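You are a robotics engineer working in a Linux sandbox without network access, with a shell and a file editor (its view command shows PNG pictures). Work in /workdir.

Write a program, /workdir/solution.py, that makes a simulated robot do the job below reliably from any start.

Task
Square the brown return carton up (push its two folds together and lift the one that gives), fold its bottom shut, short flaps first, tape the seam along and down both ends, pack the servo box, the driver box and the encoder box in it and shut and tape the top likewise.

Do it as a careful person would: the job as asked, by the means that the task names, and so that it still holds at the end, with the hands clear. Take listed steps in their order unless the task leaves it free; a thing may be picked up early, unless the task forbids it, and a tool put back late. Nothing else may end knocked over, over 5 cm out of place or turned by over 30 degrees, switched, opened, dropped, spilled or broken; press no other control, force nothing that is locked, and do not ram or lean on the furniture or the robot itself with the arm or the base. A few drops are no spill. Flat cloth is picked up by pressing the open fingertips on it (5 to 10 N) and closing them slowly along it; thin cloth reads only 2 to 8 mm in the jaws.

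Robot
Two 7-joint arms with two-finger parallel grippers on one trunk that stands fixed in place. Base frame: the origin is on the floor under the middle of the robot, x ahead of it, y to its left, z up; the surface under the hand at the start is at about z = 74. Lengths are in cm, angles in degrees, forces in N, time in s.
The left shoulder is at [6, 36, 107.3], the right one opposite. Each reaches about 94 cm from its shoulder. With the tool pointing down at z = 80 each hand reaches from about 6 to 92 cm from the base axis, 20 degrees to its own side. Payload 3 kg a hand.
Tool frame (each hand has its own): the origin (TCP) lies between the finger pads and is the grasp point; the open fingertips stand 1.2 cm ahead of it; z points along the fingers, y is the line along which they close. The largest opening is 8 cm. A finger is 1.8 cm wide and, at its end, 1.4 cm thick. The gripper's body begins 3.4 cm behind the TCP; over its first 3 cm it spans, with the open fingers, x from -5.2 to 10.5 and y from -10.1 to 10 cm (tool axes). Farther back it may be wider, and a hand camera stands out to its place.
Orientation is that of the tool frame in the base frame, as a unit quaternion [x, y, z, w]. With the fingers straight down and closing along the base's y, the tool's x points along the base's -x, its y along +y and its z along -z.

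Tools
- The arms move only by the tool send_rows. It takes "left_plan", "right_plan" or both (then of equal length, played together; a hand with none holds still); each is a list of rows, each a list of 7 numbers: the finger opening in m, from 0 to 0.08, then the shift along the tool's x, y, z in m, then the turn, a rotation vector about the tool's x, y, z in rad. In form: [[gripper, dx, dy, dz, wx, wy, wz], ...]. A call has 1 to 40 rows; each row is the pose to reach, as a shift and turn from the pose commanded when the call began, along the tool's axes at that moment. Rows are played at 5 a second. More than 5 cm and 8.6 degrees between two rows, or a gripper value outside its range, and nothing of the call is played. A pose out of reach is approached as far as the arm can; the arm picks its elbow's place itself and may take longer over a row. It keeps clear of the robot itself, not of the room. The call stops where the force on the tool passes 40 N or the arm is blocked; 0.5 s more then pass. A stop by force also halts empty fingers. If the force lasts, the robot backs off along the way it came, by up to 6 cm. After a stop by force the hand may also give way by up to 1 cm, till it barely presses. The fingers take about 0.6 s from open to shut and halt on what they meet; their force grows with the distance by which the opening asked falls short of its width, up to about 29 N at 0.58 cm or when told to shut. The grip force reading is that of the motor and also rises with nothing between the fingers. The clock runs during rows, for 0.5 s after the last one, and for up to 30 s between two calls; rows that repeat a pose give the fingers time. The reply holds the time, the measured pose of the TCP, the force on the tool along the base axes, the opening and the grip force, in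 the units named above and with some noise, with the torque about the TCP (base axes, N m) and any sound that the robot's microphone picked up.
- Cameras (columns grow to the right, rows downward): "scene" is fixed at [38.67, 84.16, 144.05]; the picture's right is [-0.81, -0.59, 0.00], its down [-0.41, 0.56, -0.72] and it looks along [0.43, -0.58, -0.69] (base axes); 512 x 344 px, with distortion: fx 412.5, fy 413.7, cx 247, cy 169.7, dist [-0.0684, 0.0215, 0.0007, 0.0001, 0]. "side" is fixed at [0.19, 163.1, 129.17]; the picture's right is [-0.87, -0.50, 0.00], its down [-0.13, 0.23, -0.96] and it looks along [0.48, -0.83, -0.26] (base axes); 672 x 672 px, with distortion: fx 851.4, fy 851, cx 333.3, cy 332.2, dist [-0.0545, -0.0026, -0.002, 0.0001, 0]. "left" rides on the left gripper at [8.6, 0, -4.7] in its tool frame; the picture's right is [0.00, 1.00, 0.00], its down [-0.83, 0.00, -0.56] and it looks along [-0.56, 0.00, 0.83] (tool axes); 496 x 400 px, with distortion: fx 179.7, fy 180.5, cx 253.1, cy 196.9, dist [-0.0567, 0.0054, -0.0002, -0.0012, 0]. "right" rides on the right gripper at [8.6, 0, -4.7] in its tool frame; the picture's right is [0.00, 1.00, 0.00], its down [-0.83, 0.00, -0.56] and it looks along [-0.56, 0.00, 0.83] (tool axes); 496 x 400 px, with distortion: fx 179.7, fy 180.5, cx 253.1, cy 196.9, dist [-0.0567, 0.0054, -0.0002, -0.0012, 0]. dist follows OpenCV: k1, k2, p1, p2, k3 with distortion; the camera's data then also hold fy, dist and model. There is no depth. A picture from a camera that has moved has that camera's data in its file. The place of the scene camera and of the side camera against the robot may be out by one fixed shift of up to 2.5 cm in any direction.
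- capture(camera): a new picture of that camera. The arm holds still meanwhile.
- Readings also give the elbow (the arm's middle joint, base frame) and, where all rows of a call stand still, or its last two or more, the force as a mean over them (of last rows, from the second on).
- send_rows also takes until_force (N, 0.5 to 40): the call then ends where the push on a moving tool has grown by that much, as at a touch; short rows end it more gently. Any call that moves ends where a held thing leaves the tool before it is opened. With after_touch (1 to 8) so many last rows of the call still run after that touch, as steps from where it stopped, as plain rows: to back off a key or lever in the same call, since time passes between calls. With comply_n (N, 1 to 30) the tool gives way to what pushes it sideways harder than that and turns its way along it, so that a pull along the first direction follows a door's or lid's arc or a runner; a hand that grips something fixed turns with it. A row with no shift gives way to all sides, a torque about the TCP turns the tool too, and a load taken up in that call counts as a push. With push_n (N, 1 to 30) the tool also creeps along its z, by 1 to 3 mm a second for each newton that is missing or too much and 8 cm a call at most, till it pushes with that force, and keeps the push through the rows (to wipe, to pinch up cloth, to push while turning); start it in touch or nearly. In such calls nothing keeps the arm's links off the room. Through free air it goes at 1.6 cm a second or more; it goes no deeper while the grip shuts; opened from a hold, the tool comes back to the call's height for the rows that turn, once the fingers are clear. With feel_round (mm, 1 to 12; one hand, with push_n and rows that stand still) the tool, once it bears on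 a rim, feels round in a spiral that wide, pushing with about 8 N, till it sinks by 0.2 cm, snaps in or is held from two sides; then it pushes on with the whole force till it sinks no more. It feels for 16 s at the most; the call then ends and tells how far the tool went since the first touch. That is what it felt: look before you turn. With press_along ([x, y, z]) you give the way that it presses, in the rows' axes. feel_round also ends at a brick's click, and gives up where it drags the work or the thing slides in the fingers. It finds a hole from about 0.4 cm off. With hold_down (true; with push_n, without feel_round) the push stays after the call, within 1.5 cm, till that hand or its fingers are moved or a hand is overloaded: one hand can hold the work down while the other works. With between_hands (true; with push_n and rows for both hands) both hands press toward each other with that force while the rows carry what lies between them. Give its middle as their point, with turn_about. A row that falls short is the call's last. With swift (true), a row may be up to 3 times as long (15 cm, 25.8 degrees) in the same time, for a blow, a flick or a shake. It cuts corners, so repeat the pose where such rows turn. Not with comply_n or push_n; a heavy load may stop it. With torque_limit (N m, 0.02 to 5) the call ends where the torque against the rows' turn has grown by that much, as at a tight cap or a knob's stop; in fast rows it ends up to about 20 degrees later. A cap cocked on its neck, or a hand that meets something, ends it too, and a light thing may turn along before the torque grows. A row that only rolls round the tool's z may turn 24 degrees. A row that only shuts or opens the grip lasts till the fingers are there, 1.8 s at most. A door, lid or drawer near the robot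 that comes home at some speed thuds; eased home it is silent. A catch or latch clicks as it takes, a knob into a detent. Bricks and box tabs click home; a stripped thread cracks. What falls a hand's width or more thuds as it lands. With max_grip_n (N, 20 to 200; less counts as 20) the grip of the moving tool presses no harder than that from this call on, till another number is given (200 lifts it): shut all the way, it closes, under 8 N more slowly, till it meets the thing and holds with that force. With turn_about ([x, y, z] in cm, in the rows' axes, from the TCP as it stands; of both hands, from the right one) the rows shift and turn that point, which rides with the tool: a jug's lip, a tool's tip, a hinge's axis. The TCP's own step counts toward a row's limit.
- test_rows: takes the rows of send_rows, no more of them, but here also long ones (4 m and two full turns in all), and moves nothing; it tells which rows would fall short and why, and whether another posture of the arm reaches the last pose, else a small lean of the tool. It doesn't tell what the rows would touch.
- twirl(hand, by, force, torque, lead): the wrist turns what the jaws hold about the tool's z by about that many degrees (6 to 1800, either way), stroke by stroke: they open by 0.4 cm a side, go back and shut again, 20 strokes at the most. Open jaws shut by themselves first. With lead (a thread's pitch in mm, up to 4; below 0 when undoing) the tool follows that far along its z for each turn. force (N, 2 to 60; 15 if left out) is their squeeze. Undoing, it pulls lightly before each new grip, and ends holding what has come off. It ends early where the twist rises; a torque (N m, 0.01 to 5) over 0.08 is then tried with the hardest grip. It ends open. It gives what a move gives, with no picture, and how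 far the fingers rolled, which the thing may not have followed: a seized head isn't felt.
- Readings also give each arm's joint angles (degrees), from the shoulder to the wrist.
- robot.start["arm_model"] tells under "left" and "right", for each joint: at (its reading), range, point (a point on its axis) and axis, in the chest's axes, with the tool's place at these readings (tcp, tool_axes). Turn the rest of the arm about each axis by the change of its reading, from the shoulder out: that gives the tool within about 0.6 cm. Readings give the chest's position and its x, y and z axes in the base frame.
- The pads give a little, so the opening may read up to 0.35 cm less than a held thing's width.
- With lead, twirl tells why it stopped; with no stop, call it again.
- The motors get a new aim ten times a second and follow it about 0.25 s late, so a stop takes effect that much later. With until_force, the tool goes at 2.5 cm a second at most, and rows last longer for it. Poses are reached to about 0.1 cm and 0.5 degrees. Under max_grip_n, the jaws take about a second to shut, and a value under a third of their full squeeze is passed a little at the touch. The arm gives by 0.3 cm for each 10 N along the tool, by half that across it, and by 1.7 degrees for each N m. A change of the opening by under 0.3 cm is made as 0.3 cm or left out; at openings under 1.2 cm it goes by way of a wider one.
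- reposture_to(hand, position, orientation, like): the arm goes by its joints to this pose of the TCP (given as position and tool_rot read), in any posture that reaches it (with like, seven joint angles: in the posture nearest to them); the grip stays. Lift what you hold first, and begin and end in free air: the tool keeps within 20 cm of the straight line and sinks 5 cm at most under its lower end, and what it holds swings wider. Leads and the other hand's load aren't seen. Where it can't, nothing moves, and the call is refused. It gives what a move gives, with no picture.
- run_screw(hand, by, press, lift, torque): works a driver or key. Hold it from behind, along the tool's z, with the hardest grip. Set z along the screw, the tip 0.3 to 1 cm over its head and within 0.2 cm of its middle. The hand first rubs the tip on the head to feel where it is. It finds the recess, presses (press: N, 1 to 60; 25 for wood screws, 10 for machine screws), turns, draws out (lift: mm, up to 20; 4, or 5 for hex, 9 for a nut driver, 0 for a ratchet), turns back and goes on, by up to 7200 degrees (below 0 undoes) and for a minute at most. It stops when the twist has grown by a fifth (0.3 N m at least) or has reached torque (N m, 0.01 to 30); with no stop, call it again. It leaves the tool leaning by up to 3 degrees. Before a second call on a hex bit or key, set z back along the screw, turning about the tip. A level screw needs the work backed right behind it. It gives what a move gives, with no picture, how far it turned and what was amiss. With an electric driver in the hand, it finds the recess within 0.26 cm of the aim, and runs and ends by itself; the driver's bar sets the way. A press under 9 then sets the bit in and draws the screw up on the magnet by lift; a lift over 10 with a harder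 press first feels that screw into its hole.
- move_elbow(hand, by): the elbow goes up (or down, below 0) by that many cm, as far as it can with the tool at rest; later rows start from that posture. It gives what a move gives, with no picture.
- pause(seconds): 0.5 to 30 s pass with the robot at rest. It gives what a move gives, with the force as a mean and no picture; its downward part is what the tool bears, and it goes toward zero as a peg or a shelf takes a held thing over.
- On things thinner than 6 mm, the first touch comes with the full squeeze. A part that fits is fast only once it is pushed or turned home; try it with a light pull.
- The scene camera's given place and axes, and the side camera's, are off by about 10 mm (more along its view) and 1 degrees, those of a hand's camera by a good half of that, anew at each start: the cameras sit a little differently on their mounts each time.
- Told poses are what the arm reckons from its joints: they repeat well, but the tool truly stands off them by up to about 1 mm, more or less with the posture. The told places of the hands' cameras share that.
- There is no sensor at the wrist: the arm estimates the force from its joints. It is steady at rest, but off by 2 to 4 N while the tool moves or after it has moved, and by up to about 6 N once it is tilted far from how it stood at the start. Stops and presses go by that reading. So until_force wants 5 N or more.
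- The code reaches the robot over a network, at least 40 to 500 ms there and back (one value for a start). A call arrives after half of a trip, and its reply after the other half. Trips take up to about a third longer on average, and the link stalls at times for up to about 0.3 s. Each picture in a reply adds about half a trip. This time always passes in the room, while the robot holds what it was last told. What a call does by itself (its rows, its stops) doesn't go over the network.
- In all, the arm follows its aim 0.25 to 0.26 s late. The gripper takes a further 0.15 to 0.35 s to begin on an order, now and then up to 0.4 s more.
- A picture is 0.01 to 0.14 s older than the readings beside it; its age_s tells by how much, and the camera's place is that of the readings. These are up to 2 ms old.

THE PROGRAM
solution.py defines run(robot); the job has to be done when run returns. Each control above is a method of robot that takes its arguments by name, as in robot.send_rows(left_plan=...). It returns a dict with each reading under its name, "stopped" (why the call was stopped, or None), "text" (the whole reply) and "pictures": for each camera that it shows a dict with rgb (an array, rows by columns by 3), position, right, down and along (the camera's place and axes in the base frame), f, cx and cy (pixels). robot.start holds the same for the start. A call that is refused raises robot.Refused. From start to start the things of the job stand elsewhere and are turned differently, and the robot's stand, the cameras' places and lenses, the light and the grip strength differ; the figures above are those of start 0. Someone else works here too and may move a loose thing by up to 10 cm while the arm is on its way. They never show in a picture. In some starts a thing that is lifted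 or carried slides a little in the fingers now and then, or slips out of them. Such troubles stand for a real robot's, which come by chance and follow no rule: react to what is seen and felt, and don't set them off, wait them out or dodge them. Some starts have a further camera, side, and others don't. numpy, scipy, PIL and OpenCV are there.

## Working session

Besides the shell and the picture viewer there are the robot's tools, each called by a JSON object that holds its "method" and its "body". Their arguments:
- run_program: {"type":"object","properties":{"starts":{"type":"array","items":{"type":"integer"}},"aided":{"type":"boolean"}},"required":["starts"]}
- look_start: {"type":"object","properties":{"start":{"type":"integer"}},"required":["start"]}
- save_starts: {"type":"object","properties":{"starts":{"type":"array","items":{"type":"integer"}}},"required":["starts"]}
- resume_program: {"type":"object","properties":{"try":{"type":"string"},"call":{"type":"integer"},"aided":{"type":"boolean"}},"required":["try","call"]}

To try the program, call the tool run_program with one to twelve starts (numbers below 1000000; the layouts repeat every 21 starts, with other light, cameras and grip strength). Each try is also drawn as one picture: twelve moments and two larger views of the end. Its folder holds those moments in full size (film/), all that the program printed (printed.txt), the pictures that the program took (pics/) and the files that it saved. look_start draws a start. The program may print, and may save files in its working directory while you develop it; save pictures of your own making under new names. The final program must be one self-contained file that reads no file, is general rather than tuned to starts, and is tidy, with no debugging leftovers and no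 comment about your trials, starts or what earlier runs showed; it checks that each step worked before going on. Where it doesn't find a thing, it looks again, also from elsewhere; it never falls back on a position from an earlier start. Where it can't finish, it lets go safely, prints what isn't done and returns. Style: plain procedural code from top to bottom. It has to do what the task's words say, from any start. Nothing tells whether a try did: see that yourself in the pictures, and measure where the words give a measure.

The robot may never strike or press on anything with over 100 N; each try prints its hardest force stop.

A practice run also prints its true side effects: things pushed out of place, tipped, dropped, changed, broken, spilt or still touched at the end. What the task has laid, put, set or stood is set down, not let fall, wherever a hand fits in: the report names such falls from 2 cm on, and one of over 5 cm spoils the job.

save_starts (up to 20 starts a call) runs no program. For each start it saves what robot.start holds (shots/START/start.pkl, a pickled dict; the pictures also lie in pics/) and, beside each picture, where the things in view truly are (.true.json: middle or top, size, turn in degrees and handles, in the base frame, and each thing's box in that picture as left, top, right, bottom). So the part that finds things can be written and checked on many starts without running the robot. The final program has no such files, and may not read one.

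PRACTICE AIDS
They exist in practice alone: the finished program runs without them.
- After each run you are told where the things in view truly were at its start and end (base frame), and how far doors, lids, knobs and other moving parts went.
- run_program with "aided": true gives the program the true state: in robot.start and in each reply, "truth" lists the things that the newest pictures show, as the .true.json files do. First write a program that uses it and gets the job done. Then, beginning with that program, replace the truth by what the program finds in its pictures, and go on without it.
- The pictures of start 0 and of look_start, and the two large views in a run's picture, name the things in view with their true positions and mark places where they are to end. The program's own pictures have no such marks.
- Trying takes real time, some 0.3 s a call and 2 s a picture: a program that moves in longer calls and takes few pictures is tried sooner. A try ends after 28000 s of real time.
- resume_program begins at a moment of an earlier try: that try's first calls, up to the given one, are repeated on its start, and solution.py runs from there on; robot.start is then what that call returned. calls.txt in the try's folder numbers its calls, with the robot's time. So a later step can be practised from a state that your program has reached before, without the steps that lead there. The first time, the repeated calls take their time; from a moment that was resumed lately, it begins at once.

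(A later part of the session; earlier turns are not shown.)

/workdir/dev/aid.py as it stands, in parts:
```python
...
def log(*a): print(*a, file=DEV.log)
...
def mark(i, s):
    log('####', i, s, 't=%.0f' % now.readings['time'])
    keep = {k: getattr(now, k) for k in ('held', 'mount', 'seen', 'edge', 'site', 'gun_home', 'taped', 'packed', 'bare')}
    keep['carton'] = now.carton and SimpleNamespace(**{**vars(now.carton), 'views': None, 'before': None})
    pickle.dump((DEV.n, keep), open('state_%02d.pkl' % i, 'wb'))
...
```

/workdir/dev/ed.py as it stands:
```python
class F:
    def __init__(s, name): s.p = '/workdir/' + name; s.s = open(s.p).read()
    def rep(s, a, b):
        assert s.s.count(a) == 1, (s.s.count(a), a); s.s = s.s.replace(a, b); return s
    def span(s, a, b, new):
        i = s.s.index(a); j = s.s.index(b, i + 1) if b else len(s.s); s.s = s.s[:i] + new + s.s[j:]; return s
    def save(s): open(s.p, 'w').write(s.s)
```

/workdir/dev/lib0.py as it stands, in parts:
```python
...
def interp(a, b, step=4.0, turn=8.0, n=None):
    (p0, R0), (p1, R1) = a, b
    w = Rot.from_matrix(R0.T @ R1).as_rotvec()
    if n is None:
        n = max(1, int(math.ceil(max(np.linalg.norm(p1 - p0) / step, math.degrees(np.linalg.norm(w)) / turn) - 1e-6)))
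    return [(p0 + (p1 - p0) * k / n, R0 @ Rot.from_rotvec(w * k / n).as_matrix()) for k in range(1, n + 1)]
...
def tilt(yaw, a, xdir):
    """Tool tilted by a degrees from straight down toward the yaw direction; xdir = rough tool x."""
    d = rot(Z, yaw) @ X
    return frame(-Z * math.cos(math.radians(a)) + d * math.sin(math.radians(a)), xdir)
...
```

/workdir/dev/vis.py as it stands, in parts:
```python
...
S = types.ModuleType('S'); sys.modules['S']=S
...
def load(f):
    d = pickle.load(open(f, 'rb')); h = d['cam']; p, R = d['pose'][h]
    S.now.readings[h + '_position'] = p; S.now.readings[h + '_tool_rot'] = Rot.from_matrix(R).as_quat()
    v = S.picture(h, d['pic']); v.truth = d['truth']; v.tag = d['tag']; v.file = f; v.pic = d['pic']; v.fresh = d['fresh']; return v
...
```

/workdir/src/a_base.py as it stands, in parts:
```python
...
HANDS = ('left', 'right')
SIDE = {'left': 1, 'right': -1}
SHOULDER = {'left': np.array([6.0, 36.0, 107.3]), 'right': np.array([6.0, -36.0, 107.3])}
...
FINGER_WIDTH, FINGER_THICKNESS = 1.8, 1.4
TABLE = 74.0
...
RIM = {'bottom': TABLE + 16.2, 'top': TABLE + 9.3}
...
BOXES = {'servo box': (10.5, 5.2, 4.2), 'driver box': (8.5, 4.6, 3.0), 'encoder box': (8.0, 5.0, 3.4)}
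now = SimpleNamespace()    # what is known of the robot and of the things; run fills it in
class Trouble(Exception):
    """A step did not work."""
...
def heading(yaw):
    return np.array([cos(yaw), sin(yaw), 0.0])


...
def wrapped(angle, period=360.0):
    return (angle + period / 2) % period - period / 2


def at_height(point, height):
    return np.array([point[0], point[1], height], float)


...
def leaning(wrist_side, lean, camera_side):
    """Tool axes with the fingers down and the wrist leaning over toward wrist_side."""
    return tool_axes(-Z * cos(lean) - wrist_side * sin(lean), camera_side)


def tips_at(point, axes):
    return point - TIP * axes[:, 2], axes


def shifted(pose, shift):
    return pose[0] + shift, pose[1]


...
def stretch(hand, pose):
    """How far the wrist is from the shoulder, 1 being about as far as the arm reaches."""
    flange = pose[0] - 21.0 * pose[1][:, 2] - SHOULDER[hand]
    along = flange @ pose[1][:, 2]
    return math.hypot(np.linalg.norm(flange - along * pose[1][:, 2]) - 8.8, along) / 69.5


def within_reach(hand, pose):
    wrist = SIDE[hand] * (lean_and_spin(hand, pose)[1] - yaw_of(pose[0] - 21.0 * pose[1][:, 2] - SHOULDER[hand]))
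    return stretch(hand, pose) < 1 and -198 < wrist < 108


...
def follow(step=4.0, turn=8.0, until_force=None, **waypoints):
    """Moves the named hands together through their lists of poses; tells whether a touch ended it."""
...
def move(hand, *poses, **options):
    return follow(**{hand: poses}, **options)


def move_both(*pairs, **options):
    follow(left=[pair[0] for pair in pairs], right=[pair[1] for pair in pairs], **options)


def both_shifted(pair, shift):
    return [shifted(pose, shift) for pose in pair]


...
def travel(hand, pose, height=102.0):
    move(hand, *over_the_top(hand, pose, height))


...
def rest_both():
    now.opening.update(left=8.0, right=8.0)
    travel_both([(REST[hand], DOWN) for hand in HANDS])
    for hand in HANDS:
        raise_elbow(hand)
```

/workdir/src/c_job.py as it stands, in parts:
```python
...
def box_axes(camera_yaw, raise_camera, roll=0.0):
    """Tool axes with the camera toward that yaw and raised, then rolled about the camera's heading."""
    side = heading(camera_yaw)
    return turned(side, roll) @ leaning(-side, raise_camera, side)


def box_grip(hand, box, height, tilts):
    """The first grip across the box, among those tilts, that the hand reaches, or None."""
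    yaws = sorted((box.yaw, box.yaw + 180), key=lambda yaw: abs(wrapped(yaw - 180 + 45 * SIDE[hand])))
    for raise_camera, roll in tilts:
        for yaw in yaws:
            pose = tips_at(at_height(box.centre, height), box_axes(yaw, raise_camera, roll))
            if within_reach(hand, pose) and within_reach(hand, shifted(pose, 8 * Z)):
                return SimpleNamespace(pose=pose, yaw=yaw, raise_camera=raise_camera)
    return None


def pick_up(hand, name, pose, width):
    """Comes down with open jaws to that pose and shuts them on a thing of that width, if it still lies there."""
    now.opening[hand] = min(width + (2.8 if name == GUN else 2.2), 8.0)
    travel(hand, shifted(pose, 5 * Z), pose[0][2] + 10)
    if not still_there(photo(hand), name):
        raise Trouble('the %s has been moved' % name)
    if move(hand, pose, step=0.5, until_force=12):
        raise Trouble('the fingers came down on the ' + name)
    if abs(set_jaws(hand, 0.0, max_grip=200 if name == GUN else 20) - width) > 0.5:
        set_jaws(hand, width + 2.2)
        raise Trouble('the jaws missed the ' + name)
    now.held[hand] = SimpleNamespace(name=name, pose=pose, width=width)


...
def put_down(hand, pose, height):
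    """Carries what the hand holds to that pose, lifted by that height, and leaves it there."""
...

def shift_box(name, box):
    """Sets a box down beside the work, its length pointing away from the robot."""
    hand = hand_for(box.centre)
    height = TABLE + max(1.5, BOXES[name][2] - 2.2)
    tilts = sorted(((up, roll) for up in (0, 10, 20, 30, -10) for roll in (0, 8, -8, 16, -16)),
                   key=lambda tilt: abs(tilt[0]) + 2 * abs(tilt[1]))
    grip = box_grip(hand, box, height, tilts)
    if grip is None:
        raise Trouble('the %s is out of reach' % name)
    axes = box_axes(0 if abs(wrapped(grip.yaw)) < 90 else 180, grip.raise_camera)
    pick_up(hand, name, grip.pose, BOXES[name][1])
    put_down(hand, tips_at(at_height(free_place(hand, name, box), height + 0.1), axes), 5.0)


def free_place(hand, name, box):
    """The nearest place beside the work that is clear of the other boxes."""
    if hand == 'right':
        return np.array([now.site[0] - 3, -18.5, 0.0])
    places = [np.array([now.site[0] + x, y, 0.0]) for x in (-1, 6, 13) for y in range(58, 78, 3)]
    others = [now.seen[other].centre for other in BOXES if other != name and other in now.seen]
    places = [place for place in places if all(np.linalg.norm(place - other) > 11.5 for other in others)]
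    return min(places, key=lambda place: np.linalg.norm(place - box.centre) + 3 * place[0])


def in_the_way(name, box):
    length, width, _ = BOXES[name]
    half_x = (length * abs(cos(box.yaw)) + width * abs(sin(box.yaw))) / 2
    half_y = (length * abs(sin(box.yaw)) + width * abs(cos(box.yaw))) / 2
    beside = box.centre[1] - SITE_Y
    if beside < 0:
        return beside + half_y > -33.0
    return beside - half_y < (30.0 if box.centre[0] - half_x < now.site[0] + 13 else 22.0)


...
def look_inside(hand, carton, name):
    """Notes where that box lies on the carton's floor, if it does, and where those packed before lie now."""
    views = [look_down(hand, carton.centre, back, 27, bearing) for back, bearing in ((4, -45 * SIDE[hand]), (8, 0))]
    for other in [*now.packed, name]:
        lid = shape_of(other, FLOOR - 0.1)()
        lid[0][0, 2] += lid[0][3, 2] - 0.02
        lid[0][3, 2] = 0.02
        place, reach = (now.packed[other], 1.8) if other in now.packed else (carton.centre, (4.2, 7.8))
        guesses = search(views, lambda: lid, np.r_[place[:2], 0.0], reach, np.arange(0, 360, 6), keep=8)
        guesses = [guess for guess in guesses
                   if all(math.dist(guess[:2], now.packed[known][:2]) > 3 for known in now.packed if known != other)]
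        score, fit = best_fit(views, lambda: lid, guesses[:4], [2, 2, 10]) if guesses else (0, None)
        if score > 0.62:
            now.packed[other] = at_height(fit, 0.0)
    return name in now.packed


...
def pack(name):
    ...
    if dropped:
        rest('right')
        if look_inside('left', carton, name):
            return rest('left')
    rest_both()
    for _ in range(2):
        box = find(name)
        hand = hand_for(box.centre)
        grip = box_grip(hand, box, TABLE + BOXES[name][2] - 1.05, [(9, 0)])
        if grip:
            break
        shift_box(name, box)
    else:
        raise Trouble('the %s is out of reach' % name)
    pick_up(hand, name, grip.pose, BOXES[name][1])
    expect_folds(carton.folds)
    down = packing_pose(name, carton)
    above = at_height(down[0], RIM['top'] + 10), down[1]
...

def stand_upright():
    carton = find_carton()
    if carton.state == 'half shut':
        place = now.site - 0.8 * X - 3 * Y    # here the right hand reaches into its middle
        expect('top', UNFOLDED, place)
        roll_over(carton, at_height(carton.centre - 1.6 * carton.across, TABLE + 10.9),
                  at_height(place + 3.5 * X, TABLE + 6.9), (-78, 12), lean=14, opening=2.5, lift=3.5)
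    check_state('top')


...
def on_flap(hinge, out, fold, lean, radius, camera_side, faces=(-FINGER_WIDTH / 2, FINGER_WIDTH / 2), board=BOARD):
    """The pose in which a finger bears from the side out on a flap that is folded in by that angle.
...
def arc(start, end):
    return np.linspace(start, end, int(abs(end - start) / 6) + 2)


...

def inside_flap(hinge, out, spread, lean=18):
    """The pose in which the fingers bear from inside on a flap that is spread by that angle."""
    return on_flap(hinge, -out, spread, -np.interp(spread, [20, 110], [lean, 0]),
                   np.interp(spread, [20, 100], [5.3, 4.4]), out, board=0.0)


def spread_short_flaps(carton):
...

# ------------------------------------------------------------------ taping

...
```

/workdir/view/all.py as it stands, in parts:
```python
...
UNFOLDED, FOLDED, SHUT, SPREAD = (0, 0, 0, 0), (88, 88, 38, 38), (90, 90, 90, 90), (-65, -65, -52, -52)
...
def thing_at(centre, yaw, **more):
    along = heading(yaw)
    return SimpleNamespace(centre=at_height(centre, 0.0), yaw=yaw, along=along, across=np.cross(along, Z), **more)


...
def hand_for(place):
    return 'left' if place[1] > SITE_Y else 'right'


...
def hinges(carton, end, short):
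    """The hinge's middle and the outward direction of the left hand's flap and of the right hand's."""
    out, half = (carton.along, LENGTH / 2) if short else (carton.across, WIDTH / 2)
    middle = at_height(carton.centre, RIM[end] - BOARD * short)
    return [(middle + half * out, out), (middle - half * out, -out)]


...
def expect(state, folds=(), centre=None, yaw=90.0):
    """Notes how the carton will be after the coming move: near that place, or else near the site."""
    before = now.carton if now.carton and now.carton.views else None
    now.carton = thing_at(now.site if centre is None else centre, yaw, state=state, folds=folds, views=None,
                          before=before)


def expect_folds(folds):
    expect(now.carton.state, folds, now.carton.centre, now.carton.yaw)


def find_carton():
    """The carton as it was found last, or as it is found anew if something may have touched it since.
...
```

View /workdir/runs/074_start110/film/10_638s.png

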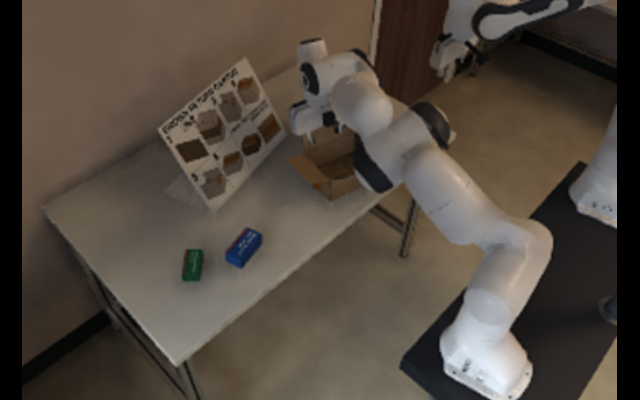

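```bash
cd /workdir; cat > dev/x1.py <<'EOF'
def experiment():
    carton = find_carton()
    expect_folds((*SPREAD[:2], *carton.folds[2:]))
    spread_short_flaps(carton)
    carton = find_carton()
    def hands(spread):
        return [inside_flap(hinge + 4.5 * SIDE[hand] * carton.along, out, spread, 18 if hand == 'left' else 32)
                for hand, (hinge, out) in zip(HANDS, hinges(carton, 'top', short=False))]
    rest_both()
    for hand, pose in zip(HANDS, hands(-10)):
        travel(hand, pose, RIM['top'] + 11)
    for spread in arc(-10, 108)[1::2]:
        move_both(hands(spread), step=1)
        log('      spread', round(spread))
EOF
dev/gx 11 074_start110 dev/x1.py
```

```text
resume at call 242
```

{"method": "resume_program", "body": {"try": "074_start110", "call": 242, "aided": true}}

```text
start 110: the program ran to its end; ended at 616 s after 24 calls; force stops 0; side effects: pk carton back top is still touched; pk carton front top is still touched; picture: runs/075_start110/film.png
truly, at the start (base frame, cm): servo box middle [66.8, 55.7, 76.1], turned 105.0 degrees; brown return carton inside top [62.5, 32.7, 81.3], turned -82.0 degrees; driver box middle [72.5, 69.2, 75.5], turned 136.0 degrees; encoder box middle [76.6, -14.9, 75.7], turned 79.0 degrees; brown return carton right bottom flap middle [61.1, 15.3, 74.4], turned to -0.0 degrees (shut 90.0, open 0.0); red tape gun middle [72.0, 3.9, 76.9], turned 1.0 degrees; brown return carton back bottom flap middle [60.3, 18.3, 75.1], turned to 0.0 degrees (shut 90.0, open 0.0); brown return carton right wall middle [68.7, 16.4, 74.4], turned to 2.0 degrees (shut 90.0, open 0.0); brown return carton back wall middle [68.3, 19.4, 75.1], turned to 178.0 degrees (shut 90.0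, open 0.0); brown return carton back top flap middle [76.4, 20.5, 75.1], turned to 0.0 degrees (shut 90.0, open 0.0); brown return carton front bottom flap middle [58.4, 32.1, 74.2], turned to 0.0 degrees (shut 90.0, open 0.0); brown return carton left bottom flap middle [58.4, 35.2, 74.8], turned to 0.0 degrees (shut 90.0, open 0.0)
truly, at the end (base frame, cm): brown return carton middle [70.1, 14.2, 78.7], turned -95.0 degrees; servo box middle [66.8, 55.7, 76.1], turned 105.0 degrees; brown return carton inside top [62.9, 14.9, 74.8], turned -95.0 degrees; driver box middle [72.5, 69.2, 75.5], turned 136.0 degrees; encoder box middle [60.2, -18.6, 75.7], turned 0.0 degrees; brown return carton back top flap middle [52.2, 15.2, 82.8], turned to -98.0 degrees (shut 90.0, open 0.0); brown return carton front top flap middle [73.6, 13.9, 83.2], turned to -91.6 degrees (shut 90.0, open 0.0); brown return carton back wall middle [55.7, 14.9, 78.7], turned to 92.7 degrees (shut 90.0, open 0.0); brown return carton left wall middle [63.8, 24.7, 78.7], turned to 87.3 degrees (shut 90.0, open 0.0); brown return carton back bottom flap middle [59.3, 14.6, 74.2], turned to 90.3 degrees (shut 90.0, open 0.0); brown return carton front bottom flap middle [66.5, 14.5, 74.2], turned to 90.4 degrees (shut 90.0, open 0.0); brown return carton left top flap middle [64.0, 28.1, 84.1], turned to -71.1 degrees (shut 90.0, open 0.0); brown return carton right wall middle [62.0, 4.4, 78.7], turned to 87.3 degrees (shut 90.0, open 0.0); brown return carton left bottom flap middle [63.7, 21.1, 74.8], turned to 94.1 degrees (shut 90.0, open 0.0); brown return carton right top flap middle [61.9, 1.0, 84.0], turned to -71.7 degrees (shut 90.0, open 0.0); brown return carton right bottom flap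 middle [62.2, 8.0, 74.7], turned to 91.6 degrees (shut 90.0, open 0.0)
truly, parts that move: brown return carton right bottom flap turns from 90 (shut) to 0 (open) degrees: -0 at the start, -0 to 156.3 on the way, 91.6 at the end; brown return carton back bottom flap turns from 90 (shut) to 0 (open) degrees: 0 at the start, 0 to 90.5 on the way, 90.3 at the end; brown return carton right wall turns from 90 (shut) to 0 (open) degrees: 2 at the start, 2 to 135 on the way, 87.3 at the end; brown return carton back wall turns from 90 (shut) to 0 (open) degrees: 178 at the start, 45 to 178 on the way, 92.7 at the end; brown return carton back top flap turns from 90 (shut) to 0 (open) degrees: 0 at the start, -98 to 7.5 on the way, -98 at the end; brown return carton front bottom flap turns from 90 (shut) to 0 (open) degrees: 0 at the start, 0 to 90.5 on the way, 90.4 at the end; brown return carton left bottom flap turns from 90 (shut) to 0 (open) degrees: 0 at the start, 0 to 160.4 on the way, 94.1 at the end; brown return carton left wall turns from 90 (shut) to 0 (open) degrees: 2 at the start, 2 to 135 on the way, 87.3 at the end
DONE
```

```bash
cd /workdir; dev/lg 30 | grep -v '      spread'
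```

```text
247 spread_short_flaps:1233 L62.7,27.8,82.3 F0,6,4 R62.2,1.9,82.4 F1,-4,5 | C69.7,14.7,78.7_y-94_t90 lb=94 lt=-137 rt=-137  
248 spread_short_flaps:1234 L62.7,28.2,87.1 F0,1,-1 R62.1,1.4,87.1 F-1,-0,-0 q9,37,26 | C69.6,14.6,78.7_y-94_t90 lt=-71 rt=-72  
249 spread_short_flaps:1235 L62.7,28.3,95.1 F1,1,0 R62.1,1.5,95.0 F0,-1,0 q7,29,28 |   
250 carton_views:699 L51.8,28.6,104.0 F0,2,-0 R51.2,1.7,104.1 F2,-1,0 q9,1,31 |   
   carton top [62.42 14.79] 85 sh-3 s0.67 [-71 -71   5   2] err [0.   0.02] -0.5 true [-71, -72, 0, 5]
253 rest_both:240 L58.0,46.0,106.2 F1,2,-1 R56.0,-17.9,106.0 F-0,-0,1 q-2,-2,21 |   
254 raise_elbow:225 L58.0,46.0,106.1 F1,2,-1 R56.0,-18.0,106.0 F0,-1,0 |   
255 experiment:1676 L67.5,18.8,90.1 F1,1,1 q-6,40,26 | fb=90  
256 experiment:1676 R57.5,10.7,90.2 F-2,-2,1 |   
257 experiment:1678 L68.2,18.8,90.2 F1,1,-0 q-5,41,25 R56.8,10.7,90.3 F-1,-1,0 |   
258 experiment:1678 L69.6,18.7,90.1 F-1,1,1 q-4,44,25 R55.4,10.8,90.3 F1,-1,4 | C69.5,14.4,78.7_y-95_t90 bt=-4 ft=-8  
259 experiment:1678 L70.9,18.5,89.8 F-4,0,2 q-3,46,24 R54.0,10.9,90.1 F2,-1,5 | C69.5,14.3,78.7_y-95_t90 bt=-16 ft=-18  
260 experiment:1678 L71.7,18.5,89.3 F-5,1,5 q-3,47,24 R53.0,11.0,89.3 F3,-3,3 | C70.1,14.2,78.7_y-95_t90 bt=-31 ft=-23  
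261 experiment:1678 L72.5,18.4,88.6 F-6,3,5 q-3,47,24 R52.3,11.0,88.6 F3,-0,5 | bt=-43 ft=-35  
262 experiment:1678 L73.0,18.4,87.7 F-4,0,3 q-3,47,24 R51.8,11.1,87.8 F2,-1,5 | bt=-54 ft=-48  
263 experiment:1678 L73.5,18.3,86.9 F-2,1,6 q-3,47,24 R51.5,11.2,86.8 F-0,-1,6 | bt=-66 ft=-60  
264 experiment:1678 L73.7,18.4,86.1 F-0,0,7 q-4,46,23 R51.3,11.2,85.8 F-3,-2,7 | C70.1,14.2,78.7_y-96_t90 bt=-78 ft=-72  
265 experiment:1678 L73.7,18.4,85.1 F3,1,6 q-4,46,23 R51.4,11.2,84.7 F-3,-1,6 | C70.1,14.2,78.7_y-95_t90 bt=-90 ft=-85  
266 experiment:1678 L73.6,18.4,84.6 F6,-0,10 q-4,45,22 R51.5,11.2,84.2 F-4,-2,8 | bt=-98 ft=-92  
#### 12 experiment t=616
```

```bash
cd /workdir; cat > dev/x1.py <<'EOF'
def experiment():
    carton = thing_at([62.56, 14.93], 85.9)
    def hands(spread):
        return [inside_flap(hinge + 4.5 * SIDE[hand] * carton.along, out, spread, 18 if hand == 'left' else 32)
                for hand, (hinge, out) in zip(HANDS, hinges(carton, 'top', short=False))]
    A = arc(-10, 108)
    for a, b in ((0, 7), (7, 9), (9, 11), (11, 14)):
        move_both(*[hands(spread) for spread in A[a:b]], step=1)
        log('      spread', round(A[b - 1]))
EOF
dev/gx 11 074_start110 dev/x1.py; sed -n '/^25[0-4] /p' runs/074_start110/calls.txt | cut -c1-150
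```

```text
resume at call 242
250 593.8 s send_rows
251 595.2 s reposture_to
252 601.6 s send_rows
253 604.5 s send_rows
254 609.3 s send_rows
```

{"method": "resume_program", "body": {"try": "074_start110", "call": 253, "aided": true}}

```text
start 110: the program ran to its end; ended at 610 s after 4 calls; force stops 0; side effects: pk carton back top is still touched; pk carton front top is still touched; picture: runs/076_start110/film.png
truly, at the start (base frame, cm): servo box middle [66.8, 55.7, 76.1], turned 105.0 degrees; brown return carton inside top [62.5, 32.7, 81.3], turned -82.0 degrees; driver box middle [72.5, 69.2, 75.5], turned 136.0 degrees; encoder box middle [76.6, -14.9, 75.7], turned 79.0 degrees; brown return carton right bottom flap middle [61.1, 15.3, 74.4], turned to -0.0 degrees (shut 90.0, open 0.0); red tape gun middle [72.0, 3.9, 76.9], turned 1.0 degrees; brown return carton back bottom flap middle [60.3, 18.3, 75.1], turned to 0.0 degrees (shut 90.0, open 0.0); brown return carton right wall middle [68.7, 16.4, 74.4], turned to 2.0 degrees (shut 90.0, open 0.0); brown return carton back wall middle [68.3, 19.4, 75.1], turned to 178.0 degrees (shut 90.0, open 0.0); brown return carton back top flap middle [76.4, 20.5, 75.1], turned to 0.0 degrees (shut 90.0, open 0.0); brown return carton front bottom flap middle [58.4, 32.1, 74.2], turned to 0.0 degrees (shut 90.0, open 0.0); brown return carton left bottom flap middle [58.4, 35.2, 74.8], turned to 0.0 degrees (shut 90.0, open 0.0)
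truly, at the end (base frame, cm): brown return carton middle [70.2, 14.3, 78.7], turned -95.0 degrees; servo box middle [66.8, 55.7, 76.1], turned 105.0 degrees; brown return carton inside top [63.1, 15.0, 74.8], turned -95.0 degrees; driver box middle [72.5, 69.2, 75.5], turned 136.0 degrees; encoder box middle [60.2, -18.6, 75.7], turned 0.0 degrees; brown return carton back top flap middle [52.6, 15.3, 84.7], turned to -66.5 degrees (shut 90.0, open 0.0); brown return carton front top flap middle [73.3, 14.0, 85.0], turned to -61.0 degrees (shut 90.0, open 0.0); brown return carton back wall middle [55.9, 15.0, 78.7], turned to 92.7 degrees (shut 90.0, open 0.0); brown return carton left top flap middle [64.1, 28.2, 84.0], turned to -71.6 degrees (shut 90.0, open 0.0); brown return carton left wall middle [64.0, 24.8, 78.7], turned to 87.3 degrees (shut 90.0, open 0.0); brown return carton right top flap middle [62.0, 1.1, 84.1], turned to -71.2 degrees (shut 90.0, open 0.0); brown return carton front bottom flap middle [66.7, 14.6, 74.2], turned to 90.4 degrees (shut 90.0, open 0.0); brown return carton right wall middle [62.1, 4.5, 78.7], turned to 87.3 degrees (shut 90.0, open 0.0); brown return carton back bottom flap middle [59.4, 14.7, 74.2], turned to 90.4 degrees (shut 90.0, open 0.0); brown return carton left bottom flap middle [63.8, 21.2, 74.8], turned to 94.1 degrees (shut 90.0, open 0.0); brown return carton right bottom flap middle [62.3, 8.1, 74.7], turned to 91.6 degrees (shut 90.0, open 0.0)
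truly, parts that move: brown return carton right bottom flap turns from 90 (shut) to 0 (open) degrees: -0 at the start, -0 to 92.1 on the way, 91.6 at the end; brown return carton back bottom flap turns from 90 (shut) to 0 (open) degrees: 0 at the start, 0 to 90.4 on the way, 90.4 at the end; brown return carton right wall turns from 90 (shut) to 0 (open) degrees: 2 at the start, 2 to 87.3 on the way, 87.3 at the end; brown return carton back wall turns from 90 (shut) to 0 (open) degrees: 178 at the start, 92.7 to 178 on the way, 92.7 at the end; brown return carton back top flap turns from 90 (shut) to 0 (open) degrees: 0 at the start, -66.5 to 5.1 on the way, -66.5 at the end; brown return carton front bottom flap turns from 90 (shut) to 0 (open) degrees: 0 at the start, 0 to 90.5 on the way, 90.4 at the end; brown return carton left bottom flap turns from 90 (shut) to 0 (open) degrees: 0 at the start, 0 to 94.8 on the way, 94.1 at the end; brown return carton right top flap turns from 90 (shut) to 0 (open) degrees: -0 at the start, -136.5 to -0 on the way, -71.2 at the end
DONE
```

```bash
cd /workdir; dev/lg 30
```

```text
243 experiment:1673 L71.5,18.8,89.5 F-6,1,4 q-3,47,24 R53.4,11.1,89.8 F3,1,5 | C70.0,14.4,78.7_y-95_t90 bb=90 bt=-25 fb=90 ft=-21 lb=94 lt=-72 lw=87 rb=92 rt=-71  
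      spread 25
244 experiment:1673 L72.3,18.7,88.9 F-6,1,4 q-3,47,24 R52.6,11.1,89.1 F4,-1,4 | C70.2,14.3,78.7_y-95_t90 bt=-38 ft=-30  
      spread 37
245 experiment:1673 L73.0,18.6,88.1 F-6,1,4 q-3,47,24 R52.0,11.2,88.2 F2,-1,5 | bt=-50 ft=-43  
      spread 49
246 experiment:1673 L73.7,18.6,86.9 F0,2,9 q-3,47,23 R51.4,11.2,86.9 F-2,-4,4 q26,33,23 | bt=-66 ft=-61  
      spread 67
#### 12 experiment t=610
```

```bash
cd /workdir; cat > dev/t7.py <<'EOF'
exec(open('dev/vis.py').read())
import re
pts=[]
for d in glob.glob('shots/*'):
    f=glob.glob(d+'/pics/*scene*.true.json')+glob.glob(d+'/*scene*.true.json')+glob.glob(d+'/pics/*side*.true.json')
    import json
    seen={}
    for g in glob.glob(d+'/**/*.true.json',recursive=True):
        j=json.load(open(g)); j=j if isinstance(j,list) else j.get('things',j)
        for t in j:
            if 'box' in t['name']: seen[t['name']]=(t['centre'],t['yaw'])
    pts.append((int(d.split('/')[-1]),seen))
for s,seen in sorted(pts):
    print(s, ' '.join('%s(%.0f,%.0f)d%.0f'%(n[0],c[0],c[1],np.hypot(c[0]-6,abs(c[1])-36)) for n,(c,y) in sorted(seen.items())))
EOF
python3 dev/t7.py 2>&1 | tail -25; grep -h 'heard\|\[drive\|\[servo\|\[encod' runs/07[134]*/log.txt | grep -v 'pack:\|put_down\|release\|pick_up:[0-9]* .* o[45]\.\|back_off' | sed 's/^[0-9]* \([a-z_]*\).*| /\1 /' | grep '\[' | cut -c1-110 | head -30
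```

```text
0 d(85,45)d80 e(79,-18)d75 s(74,59)d71
1 d(72,62)d70 e(80,-27)d74 s(87,50)d82
2 d(79,61)d77 e(62,-16)d60 s(74,72)d77
3 d(65,51)d61 e(82,-23)d77 s(85,64)d83
4 d(85,48)d80 e(73,-17)d70 s(69,54)d65
5 d(72,69)d74 e(76,-15)d74 s(67,56)d64
6 d(85,67)d85 e(74,-19)d70 s(66,68)d67
7 d(79,62)d78 e(80,-22)d76 s(64,52)d60
8 d(83,70)d84 e(70,-25)d65 s(75,51)d71
9 d(70,72)d73 e(68,-16)d65 s(69,61)d68
10 d(80,57)d77 e(81,-21)d77 s(69,51)d64
11 d(68,57)d65 e(65,-15)d62 s(76,69)d77
12 d(88,56)d85 e(63,-20)d59 s(67,53)d64
13 d(72,73)d76 e(77,-21)d72 s(77,56)d74
14 d(77,45)d72 e(82,-26)d76 s(83,62)d81
15 d(81,58)d78 e(63,-13)d62 s(62,60)d61
16 d(85,49)d80 e(65,-16)d62 s(69,50)d65
17 d(83,68)d83 e(63,-22)d59 s(62,71)d66
18 d(70,57)d68 e(65,-16)d62 s(71,73)d75
19 d(83,46)d78 e(66,-17)d63 s(62,66)d63
20 d(63,64)d63 e(61,-13)d60 s(77,68)d77
fold_short_flaps C75.9,16.6,78.7_y-92_t90 bt=-52 lt=123 rt=126 [servo_69.4,23.2,76.8_y-2_t0] [drive_69.2,10.5,
fold_long_flaps_in_turn C76.3,16.6,78.7_y-92_t90 bt=86 [servo_69.8,23.2,76.8_y-2_t0] [drive_69.6,10.5,76.2_y-1
fold_long_flaps_in_turn ft=-53 rt=90 [encod_69.4,16.0,76.2_y177_t4]  
rest bt=42 lt=85 rt=87 [encod_69.5,16.0,76.2_y177_t4]  
fold_long_flaps_in_turn C76.4,16.6,78.7_y-92_t90 bt=86 lt=89 rt=90 [servo_69.9,23.2,76.8_y-2_t0]  
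press_on [drive_69.6,10.6,76.2_y-1_t0]  
slide_carton C72.6,1.4,78.7_y-28_t90 [servo_63.8,-1.4,76.8_y62_t0] [drive_75.1,-7.3,76.2_y62_t0] [encod_70.1,-
lift_off C72.7,1.5,78.7_y-28_t90 bt=46 lt=86 rt=87 [servo_63.9,-1.4,76.8_y62_t0] [encod_70.1,-4.9,76.2_y-119_t
lift_off C72.9,1.7,78.7_y-30_t90 bt=46 lt=86 rt=87 [servo_64.0,-1.0,76.8_y60_t0] [drive_75.1,-7.1,76.2_y61_t0]
press_on [encod_70.2,-4.7,76.2_y-120_t4]  
slide_carton C73.0,2.1,78.7_y-28_t90 [servo_64.2,-0.9,76.8_y63_t0] [drive_75.5,-6.6,76.2_y63_t0] [encod_70.5,-
lift_off C72.9,2.0,78.7_y-28_t90 bt=46 lt=86 rt=87 [servo_64.1,-0.9,76.8_y62_t0] [drive_75.4,-6.7,76.2_y63_t0]
slide_carton C72.9,2.3,78.7_y-27_t90 [servo_64.2,-0.8,76.8_y63_t0] [drive_75.6,-6.4,76.2_y64_t0] [encod_70.6,-
lift_off C72.9,2.0,78.7_y-28_t90 bt=46 lt=86 rt=87 [servo_64.1,-0.9,76.8_y62_t0] [drive_75.4,-6.7,76.2_y62_t0]
slide_carton C73.0,2.3,78.7_y-27_t90 [servo_64.3,-0.7,76.8_y63_t0] [drive_75.6,-6.4,76.2_y63_t0] [encod_70.6,-
lift_off C72.8,2.2,78.7_y-27_t90 bt=46 lt=86 rt=87 [servo_64.0,-0.8,76.8_y63_t0] [drive_75.4,-6.5,76.2_y63_t0]
press_on bt=87 lt=90 rb=90 rt=90 [encod_70.3,-4.3,76.2_y-118_t4] sw18.2,0.1  
slide_carton C72.9,2.2,78.7_y-27_t90 [servo_64.2,-0.8,76.8_y63_t0] [drive_75.5,-6.5,76.2_y63_t0] [encod_70.5,-
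lift_off C72.9,2.1,78.7_y-28_t90 bt=46 lt=86 rt=87 [servo_64.1,-0.8,76.8_y62_t0] [drive_75.4,-6.6,76.2_y63_t0]
slide_carton C72.7,2.3,78.7_y-27_t90 [servo_64.0,-0.8,76.8_y64_t0] [drive_75.5,-6.3,76.2_y64_t0] [encod_70.4,-
lift_off C72.8,2.3,78.7_y-27_t90 bt=46 lt=86 rt=87 [servo_64.0,-0.7,76.8_y63_t0] [drive_75.4,-6.3,76.2_y64_t0]
press_on [servo_64.0,-0.8,76.8_y63_t0]  
slide_carton C72.6,2.6,78.7_y-25_t90 [servo_64.0,-0.9,76.8_y66_t0] [drive_75.6,-6.0,76.2_y66_t0] [encod_70.4,-
lift_off C72.7,2.7,78.7_y-26_t90 bt=46 lt=86 rt=87 [servo_64.1,-0.6,76.8_y65_t0] [drive_75.6,-5.9,76.2_y65_t0]
slide_carton C72.5,2.7,78.7_y-25_t90 [servo_63.9,-0.7,76.8_y65_t0] [drive_75.5,-5.9,76.2_y66_t0] [encod_70.4,-
lift_off C72.6,2.7,78.7_y-26_t90 bt=46 lt=86 rt=87 [servo_63.9,-0.6,76.8_y64_t0] [drive_75.4,-5.9,76.2_y65_t0]
slide_carton C72.4,2.9,78.7_y-24_t90 [servo_63.9,-0.7,76.8_y66_t0] [drive_75.6,-5.6,76.2_y67_t0] [encod_70.4,-
lift_off bt=46 lt=86 rt=87 [servo_63.9,-0.6,76.8_y66_t0] [drive_75.5,-5.6,76.2_y67_t0] [encod_70.3,-3.7,76.2_y
press_on [servo_63.8,-0.6,76.8_y66_t0]  
slide_carton [servo_63.8,-0.7,76.8_y66_t0] sw17.6,0.1  
```

```bash
cd /workdir; cat > dev/t7.py <<'EOF'
exec(open('dev/vis.py').read())
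def far(tilts, h, rel, bearing=22):
    for d in np.arange(95, 70, -0.5):
        b = S.thing_at(S.SHOULDER['left'] + d * S.heading(bearing), bearing + rel)
        if S.box_grip('left', b, h, tilts): return d
rels = range(0, 180, 15)
print('rel   ', list(rels))
print('pack  ', [far([(9, 0)], 76, r) for r in rels])
print('now   ', [far([(u, r) for u in (0, 10, 20, 30, -10) for r in (0, 8, -8, 16, -16)], 75.5, r) for r in rels])
print('more  ', [far([(u, r) for u in (0, 10, 20, 30, -10, -22) for r in (0, 8, -8, 16, -16)], 75.5, r) for r in rels])
print('more2 ', [far([(u, r) for u in (0, 10, 20, 30, -10, -22) for r in (0, 8, -8, 16, -16, 24, -24)], 75.5, r) for r in rels])
for lean in (20, 30, 40, 50, 60):
    for cam in (90, 60, 30):
        for d in np.arange(100, 70, -0.5):
            a = S.heading(22); p = S.tips_at(S.at_height(S.SHOULDER['left'] + d * a, 77), S.leaning(-a, lean, S.heading(22 + cam)))
            if S.within_reach('left', p): print('drag', lean, cam, d, end='; '); break
EOF
python3 dev/t7.py 2>&1 | tail -25; grep -h '\[drive\|\[servo\|\[encod\|\[red' runs/07[134]*/log.txt | grep 'pick_up\|look_down\|find\|rest' | grep -v ' o[245]\.[0-9][0-9] |\| bt=\| lt=' | sed 's/^[0-9]* \([a-z_]*\).*| /\1 /' | cut -c1-110 | head -20
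```

```text
rel    [0, 15, 30, 45, 60, 75, 90, 105, 120, 135, 150, 165]
pack   [np.float64(80.5), np.float64(80.5), np.float64(80.0), np.float64(79.5), np.float64(79.0), np.float64(78.0), np.float64(77.5), np.float64(78.0), np.float64(75.5), np.float64(75.0), np.float64(74.5), np.float64(80.5)]
now    [np.float64(86.0), np.float64(86.5), np.float64(86.5), np.float64(86.0), np.float64(85.0), np.float64(83.5), np.float64(82.5), np.float64(83.5), np.float64(83.5), np.float64(83.0), np.float64(82.5), np.float64(86.5)]
more   [np.float64(86.0), np.float64(86.5), np.float64(86.5), np.float64(86.0), np.float64(85.0), np.float64(83.5), np.float64(82.5), np.float64(83.5), np.float64(84.5), np.float64(85.0), np.float64(85.5), np.float64(86.5)]
more2  [np.float64(86.0), np.float64(86.5), np.float64(87.0), np.float64(87.0), np.float64(86.5), np.float64(85.0), np.float64(84.5), np.float64(85.0), np.float64(86.0), np.float64(86.0), np.float64(86.0), np.float64(86.5)]
drag 20 90 84.0; drag 20 60 84.0; drag 20 30 84.0; drag 30 90 86.0; drag 30 60 86.0; drag 30 30 86.0; drag 40 90 87.5; drag 40 60 87.5; drag 40 30 87.5; drag 50 90 88.0; drag 50 60 88.0; drag 50 30 88.0; drag 60 90 87.5; drag 60 60 87.5; drag 60 30 87.5; pick_up [encod_81.8,-25.9,75.7_y-163_t0]  
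pick_up [encod_64.7,-15.5,75.7_y-52_t0]  
look_down [red t_80.3,-7.9,76.9_y-5_t0]  
pick_up [servo_62.2,59.0,76.1_y-179_t0]  
pick_up [servo_61.5,63.2,76.1_y-179_t0]  stopped in row 10 (left hand): the force on the tool changed by as mu
look_down [red t_80.6,-7.8,76.9_y-6_t0]  
rest_both [red t_85.5,-7.8,76.9_y-6_t0]  
rest [encod_70.0,15.6,79.4_y-7_t2]  
pick_up [encod_79.7,-26.3,75.7_y-167_t0]  
rest [encod_70.0,15.6,79.4_y179_t3]  
pick_up [encod_79.9,-26.2,75.7_y-167_t0]  
rest [encod_70.0,15.6,79.4_y180_t3]  
pick_up [drive_83.3,67.7,75.5_y33_t0]  
pick_up [drive_62.0,58.1,75.5_y0_t0]  
pick_up [encod_60.5,-18.5,75.7_y180_t0]  
rest [encod_66.1,-17.2,75.7_y179_t0]  
rest [red t_77.9,-22.1,76.9_y37_t0]  
pick_up [servo_84.4,64.0,76.1_y-99_t1]  
pick_up [encod_81.5,-23.3,75.7_y-162_t0]  
```

```bash
cd /workdir; grep -H -B2 'left the\|has left\|no longer\|slipped' runs/0[5-7]*/log.txt | grep -v '^--' | grep -v 'TROUBLE\|grip \|Trouble' | sed 's/runs.//; s/.log.txt//' | cut -c1-215 | grep 'stopped' | head -30
```

```text
056_start0:260 pack:814 L73.7,58.4,92.1 F2,-0,-1 o2.62 | rb=90 [servo_73.6,58.8,76.1_y102_t0]  stopped in row 5 (left hand): the held thing left the tool; the commanded pose is now the measured one
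058_start1:185 put_down:744 R77.5,-12.5,84.9 F-1,-1,1 o0.00 q-7,51,32 | sw12.6,-7.0 thud stopped in row 12 (right hand): the held thing left the tool; the commanded pose is now the measured one
058_start20:29 put_down:744 R61.3,-14.9,81.9 F-1,0,0 o3.62 | [encod_61.5,-13.8,75.7_y-145_t0]  stopped in row 6 (right hand): the held thing left the tool; the commanded pose is now the measured one
067_start16:30 put_down:785 L62.2,57.9,81.2 F-1,-2,0 o3.88 q-50,37,29 | [servo_62.6,57.4,76.1_y-173_t0]  stopped in row 22 (left hand): the held thing left the tool; the commanded pose is now the measured one
073_start0:275 pack:891 L73.5,57.6,93.2 F1,3,-1 o3.48 q-36,39,25 | [servo_73.6,58.6,76.1_y102_t0] thud stopped in row 6 (left hand): the held thing left the tool; the commanded pose is now the measured one
074_start107:366 tape_seam:1441 R68.9,-20.1,97.6 F0,1,0 o0.00 q65,27,-53 | lb=90 sw17.6,1.7 thud stopped in row 10 (right hand): the held thing left the tool; the commanded pose is now the measured one
074_start108:255 put_down:784 L71.4,67.4,82.1 F-2,0,-0 o4.62 q-56,52,34 | [servo_74.8,65.8,76.1_y-138_t0]  stopped in row 13 (left hand): the held thing left the tool; the commanded pose is now the measured one
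074_start108:278 pack:890 L66.3,30.9,93.4 F-2,-0,0 o2.58 q-18,20,27 | bb=90 fb=90 lb=94 [servo_67.5,36.6,76.1_y-176_t0] thud stopped in row 18 (left hand): the held thing left the tool; the commanded pose is now the
```

```bash
cd /workdir; cat > /tmp/e.py <<'EOF'
exec(open('/workdir/dev/ed.py').read())
F('src/a_base.py').rep('''def within_reach(hand, pose):
''', '''def within_reach(hand, pose, most=1.0):
''').rep("return stretch(hand, pose) < 1 and", "return stretch(hand, pose) < most and").save()
f = F('src/c_job.py')
f.span('def box_grip(', 'def pick_up(', '''def box_grip(hand, box, height, tilts, most=1.0):
    """The first grip across the box, among those tilts, that the hand reaches, or None."""
    yaws = sorted((box.yaw, box.yaw + 180), key=lambda yaw: abs(wrapped(yaw - 180 + 45 * SIDE[hand])))
    for raise_camera, roll in tilts:
        for yaw in yaws:
            axes = box_axes(yaw, raise_camera, roll)
            tips = max(height, TABLE + 0.3 + abs(axes[2]) @ [FINGER_WIDTH / 2, 4.8, 0])
            pose = tips_at(at_height(box.centre, tips), axes)
            if within_reach(hand, pose, most) and within_reach(hand, shifted(pose, 8 * Z), most):
                return SimpleNamespace(pose=pose, tips=tips, raise_camera=raise_camera)
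    return None


def packing_grip(hand, name, box):
    return box_grip(hand, box, TABLE + BOXES[name][2] - 1.05, [(9, 0)])


''')
f.span('def shift_box(', 'def in_the_way(', '''def shift_box(name, box):
    """Sets a box down beside the work, where it is easy to reach, its length pointing away from the robot."""
    hand = hand_for(box.centre)
    height = TABLE + max(1.5, BOXES[name][2] - 2.2)
    tilts = sorted(itertools.product((0, 10, 20, 30, -10, -20), (0, 8, -8, 16, -16)),
                   key=lambda tilt: abs(tilt[0]) + 2 * abs(tilt[1]))
    near_end = thing_at(box.centre - 2 * np.sign(box.along @ (box.centre - SHOULDER[hand])) * box.along, box.yaw)
    grip = box_grip(hand, box, height, tilts) or box_grip(hand, near_end, height, tilts, 1.025)
    if grip is None:
        raise Trouble('the %s is out of reach' % name)
    for place in free_places(hand, name, box):
        down = box_grip(hand, place, grip.tips + 0.1, [(grip.raise_camera, 0)])
        if down and packing_grip(hand, name, thing_at(place.centre + X, 0.0)):
            pick_up(hand, name, grip.pose, BOXES[name][1])
            return put_down(hand, down.pose, 5.0)
    raise Trouble('there is no room for the ' + name)


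def free_places(hand, name, box):
    """Places beside the work that are clear of the other boxes, the handiest first."""
    xs, ys = ((-1, 6, 13), range(58, 78, 3)) if hand == 'left' else ((-3, 9), [-18.5])
    others = [now.seen[other].centre for other in BOXES if other != name and other in now.seen]
    places = [thing_at([now.site[0] + x, y], 0.0) for x in xs for y in ys]
    places = [place for place in places if all(np.linalg.norm(place.centre - other) > 11.5 for other in others)]
    return sorted(places, key=lambda place: np.linalg.norm(place.centre - box.centre) + 3 * place.centre[0])


''')
f.rep("grip = box_grip(hand, box, TABLE + BOXES[name][2] - 1.05, [(9, 0)])\n        if grip:", "grip = packing_grip(hand, name, box)\n        if grip:")
f.rep("""            now.packed[other] = at_height(fit, 0.0)
""", """            now.packed[other] = at_height(fit, 0.0)
            now.seen.pop(other, None)
""")
f.span('def inside_flap(', '# ------------------------------------------------------------------ taping', '''def inside_flap(hand, carton, short, spread):
    """The pose in which that hand's fingers bear from inside on its flap when it is spread by that angle."""
    hinge, out = hinges(carton, 'top', short)[HANDS.index(hand)]
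    lean, radius = (18, 5.3) if short else (22, 5.9) if hand == 'left' else (30, 5.2)
    return on_flap(hinge + (0 if short else 4.5 * SIDE[hand]) * carton.along, -out, spread,
                   -np.interp(spread, [20, 110], [lean, 0]), np.interp(spread, [30, 100], [radius, 4.4]), out, board=0.0)


def brace_wall(hand, carton, short):
    """Hooks the fingers over the wall under that hand's flap and draws the carton back; tells where it is then."""
    def inside(carton):
        hinge, out = hinges(carton, 'top', short)[HANDS.index(hand)]
        return tips_at(hinge + (0 if short else 2.5 * SIDE[hand]) * carton.along - 1.3 * Z - out, leaning(out, 8, out))

    out = hinges(carton, 'top', short)[HANDS.index(hand)][1]
    home = thing_at(carton.centre + max((packing_place() - carton.centre) @ out, 1.0) * out, 90.0)
    travel(hand, shifted(inside(carton), -out), RIM['top'] + 11)
    move(hand, inside(home), step=0.6, turn=3)
    return home


def spread_flaps(carton, short, most):
    """Bends two opposite flaps outward against each other; where one is open already, that hand braces the carton."""
    def sweep(start, end, step):
        follow(step, **{hand: [inside_flap(hand, carton, short, spread) for spread in arc(start, end)] for hand in hands})

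    pair = slice(0, 2) if short else slice(2, 4)
    hands = [hand for hand, fold in zip(HANDS, carton.folds[pair]) if fold > -35]
    if hands:
        folds = np.array(carton.folds)
        folds[pair] = SPREAD[pair]
        expect_folds(folds)
        rest_both()
        if len(hands) == 1:
            carton = brace_wall(HANDS[hands == ['left']], carton, short)
            expect('top', folds, carton.centre, carton.yaw)
        for hand in hands:
            travel(hand, inside_flap(hand, carton, short, -12), RIM['top'] + 11)
        sweep(-12, most, 1)
        sweep(most, most - 80, 1.5)
        move_both(both_shifted([now.pose[hand] for hand in HANDS], 9 * Z))
    carton = find_carton()
    if max(carton.folds[pair]) > -35:
        raise Trouble('the top flaps did not stay open')
    return carton


def open_top():
    """Bends the top flaps outward, so that a hand gets down to the rim."""
    spread_flaps(spread_flaps(find_carton(), True, 138), False, 108)


''')
f.rep('''def stand_upright():
    carton = find_carton()
    if carton.state == 'half shut':
        place = now.site - 0.8 * X - 3 * Y    # here the right hand reaches into its middle
        expect('top', UNFOLDED, place)
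''', '''def packing_place():
    """Here the right hand reaches into the carton's middle, and the left hand to its far flap."""
    return now.site - 0.8 * X - 3 * Y


def stand_upright():
    carton = find_carton()
    if carton.state == 'half shut':
        expect('top', UNFOLDED, packing_place())
''').rep("at_height(place + 3.5 * X, TABLE + 6.9)", "at_height(packing_place() + 3.5 * X, TABLE + 6.9)")
f.save()
F('dev/aid.py').rep("keep = {k: getattr(now, k)", "keep = {k: getattr(now, k)").save()
EOF
python3 /tmp/e.py; cat > dev/x1.py <<'EOF'
def experiment():
    now.carton.folds = (-72, -70, -8, -48); now.carton.centre = np.array([67.9, 13.8, 0]); now.carton.yaw = 77
    open_top()
EOF
dev/gx 11 074_start110 dev/x1.py
```

```text
resume at call 242
```

{"method": "resume_program", "body": {"try": "074_start110", "call": 262, "aided": true}}

```text
start 110: the program ran to its end; ended at 670 s after 13 calls; force stops 0; side effects: none; picture: runs/077_start110/film.png
truly, at the start (base frame, cm): servo box middle [66.8, 55.7, 76.1], turned 105.0 degrees; brown return carton inside top [62.5, 32.7, 81.3], turned -82.0 degrees; driver box middle [72.5, 69.2, 75.5], turned 136.0 degrees; encoder box middle [76.6, -14.9, 75.7], turned 79.0 degrees; brown return carton right bottom flap middle [61.1, 15.3, 74.4], turned to -0.0 degrees (shut 90.0, open 0.0); red tape gun middle [72.0, 3.9, 76.9], turned 1.0 degrees; brown return carton back bottom flap middle [60.3, 18.3, 75.1], turned to 0.0 degrees (shut 90.0, open 0.0); brown return carton right wall middle [68.7, 16.4, 74.4], turned to 2.0 degrees (shut 90.0, open 0.0); brown return carton back wall middle [68.3, 19.4, 75.1], turned to 178.0 degrees (shut 90.0, open 0.0); brown return carton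 back top flap middle [76.4, 20.5, 75.1], turned to 0.0 degrees (shut 90.0, open 0.0); brown return carton front bottom flap middle [58.4, 32.1, 74.2], turned to 0.0 degrees (shut 90.0, open 0.0); brown return carton left bottom flap middle [58.4, 35.2, 74.8], turned to 0.0 degrees (shut 90.0, open 0.0)
truly, at the end (base frame, cm): brown return carton middle [68.2, 15.7, 78.7], turned -90.0 degrees; servo box middle [66.8, 55.7, 76.1], turned 105.0 degrees; brown return carton inside top [61.0, 15.7, 74.8], turned -90.0 degrees; driver box middle [72.5, 69.2, 75.5], turned 136.0 degrees; encoder box middle [60.2, -18.6, 75.7], turned 0.0 degrees; brown return carton left top flap middle [60.9, 28.9, 84.1], turned to -71.4 degrees (shut 90.0, open 0.0); brown return carton right top flap middle [61.2, 1.8, 84.1], turned to -70.9 degrees (shut 90.0, open 0.0); brown return carton back top flap middle [51.2, 15.0, 85.7], turned to -48.2 degrees (shut 90.0, open 0.0); brown return carton left wall middle [61.0, 25.5, 78.7], turned to 87.3 degrees (shut 90.0, open 0.0); brown return carton right wall middle [61.0, 5.2, 78.7], turned to 87.3 degrees (shut 90.0, open 0.0); brown return carton back wall middle [53.9, 15.0, 78.7], turned to 92.7 degrees (shut 90.0, open 0.0); brown return carton front top flap middle [70.8, 15.7, 85.7], turned to -47.1 degrees (shut 90.0, open 0.0); brown return carton left bottom flap middle [61.2, 22.0, 74.8], turned to 93.8 degrees (shut 90.0, open 0.0); brown return carton right bottom flap middle [60.9, 8.7, 74.6], turned to 91.2 degrees (shut 90.0, open 0.0); brown return carton back bottom flap middle [57.4, 15.0, 74.2], turned to 90.3 degrees (shut 90.0, open 0.0); brown return carton front bottom flap middle [64.7, 15.7, 74.2], turned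 to 90.4 degrees (shut 90.0, open 0.0)
truly, parts that move: brown return carton right bottom flap turns from 90 (shut) to 0 (open) degrees: -0 at the start, -0 to 91.6 on the way, 91.2 at the end; brown return carton back bottom flap turns from 90 (shut) to 0 (open) degrees: 0 at the start, 0 to 90.4 on the way, 90.3 at the end; brown return carton right wall turns from 90 (shut) to 0 (open) degrees: 2 at the start, 2 to 87.3 on the way, 87.3 at the end; brown return carton back wall turns from 90 (shut) to 0 (open) degrees: 178 at the start, 92.7 to 178 on the way, 92.7 at the end; brown return carton back top flap turns from 90 (shut) to 0 (open) degrees: 0 at the start, -95.5 to 5.1 on the way, -48.2 at the end; brown return carton front bottom flap turns from 90 (shut) to 0 (open) degrees: 0 at the start, 0 to 90.4 on the way, 90.4 at the end; brown return carton left bottom flap turns from 90 (shut) to 0 (open) degrees: 0 at the start, 0 to 94.2 on the way, 93.8 at the end; brown return carton front top flap turns from 90 (shut) to 0 (open) degrees: 0.4 at the start, -93.5 to 0.4 on the way, -47.1 at the end
DONE
```

```bash
cd /workdir; dev/lg 30
```

```text
243 carton_views:699 L60.4,29.3,104.1 F0,1,0 q-17,-2,20 R54.2,3.2,104.1 F-0,-3,1 | C75.1,12.6,78.7_y-102_t90 bb=90 bt=-49 fb=90 ft=-10 lb=94 lt=-72 lw=87 rb=91 rt=-71  
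   carton top [67.88 13.79] 78 sh-3 s0.76 [-72 -69  -9 -49] err [-0.13  0.02] -0.4 true [-72, -71, -10, -49]
246 rest_both:240 L58.0,46.0,106.0 F0,0,-0 R56.0,-18.1,106.0 F-3,-2,1 |   
247 brace_wall:1251 R62.3,12.6,83.3 F-0,-1,2 | bb=90 fb=90  
248 brace_wall:1252 R56.2,12.6,83.2 F-1,-0,0 | C69.5,15.6,78.7_y-90_t90  
249 spread_flaps:1272 L67.0,19.5,90.4 F0,3,-1 q-16,45,39 |   
250 sweep:1259 L72.9,19.5,84.1 F4,-0,8 q-19,51,41 | C68.3,15.6,78.7_y-90_t83 bt=-47 ft=-94 lt=-71  
251 sweep:1259 L71.7,19.5,89.9 F1,1,1 q-14,55,43 | C68.2,15.7,78.7_y-90_t90 bt=-48 ft=-47  
252 spread_flaps:1275 L71.7,19.4,98.8 F1,1,-1 q-13,50,44 R56.2,12.5,92.2 F-1,-2,0 |   
253 carton_views:699 L51.5,28.4,104.1 F0,0,1 q-36,-24,41 R51.6,1.6,104.1 F0,-1,0 |   
   carton top [60.95 15.32] 90 sh-2 s0.77 [-71 -69 -46 -47] err [-0.07 -0.05] 0.1 true [-71, -71, -47, -48]
#### 12 experiment t=670
```

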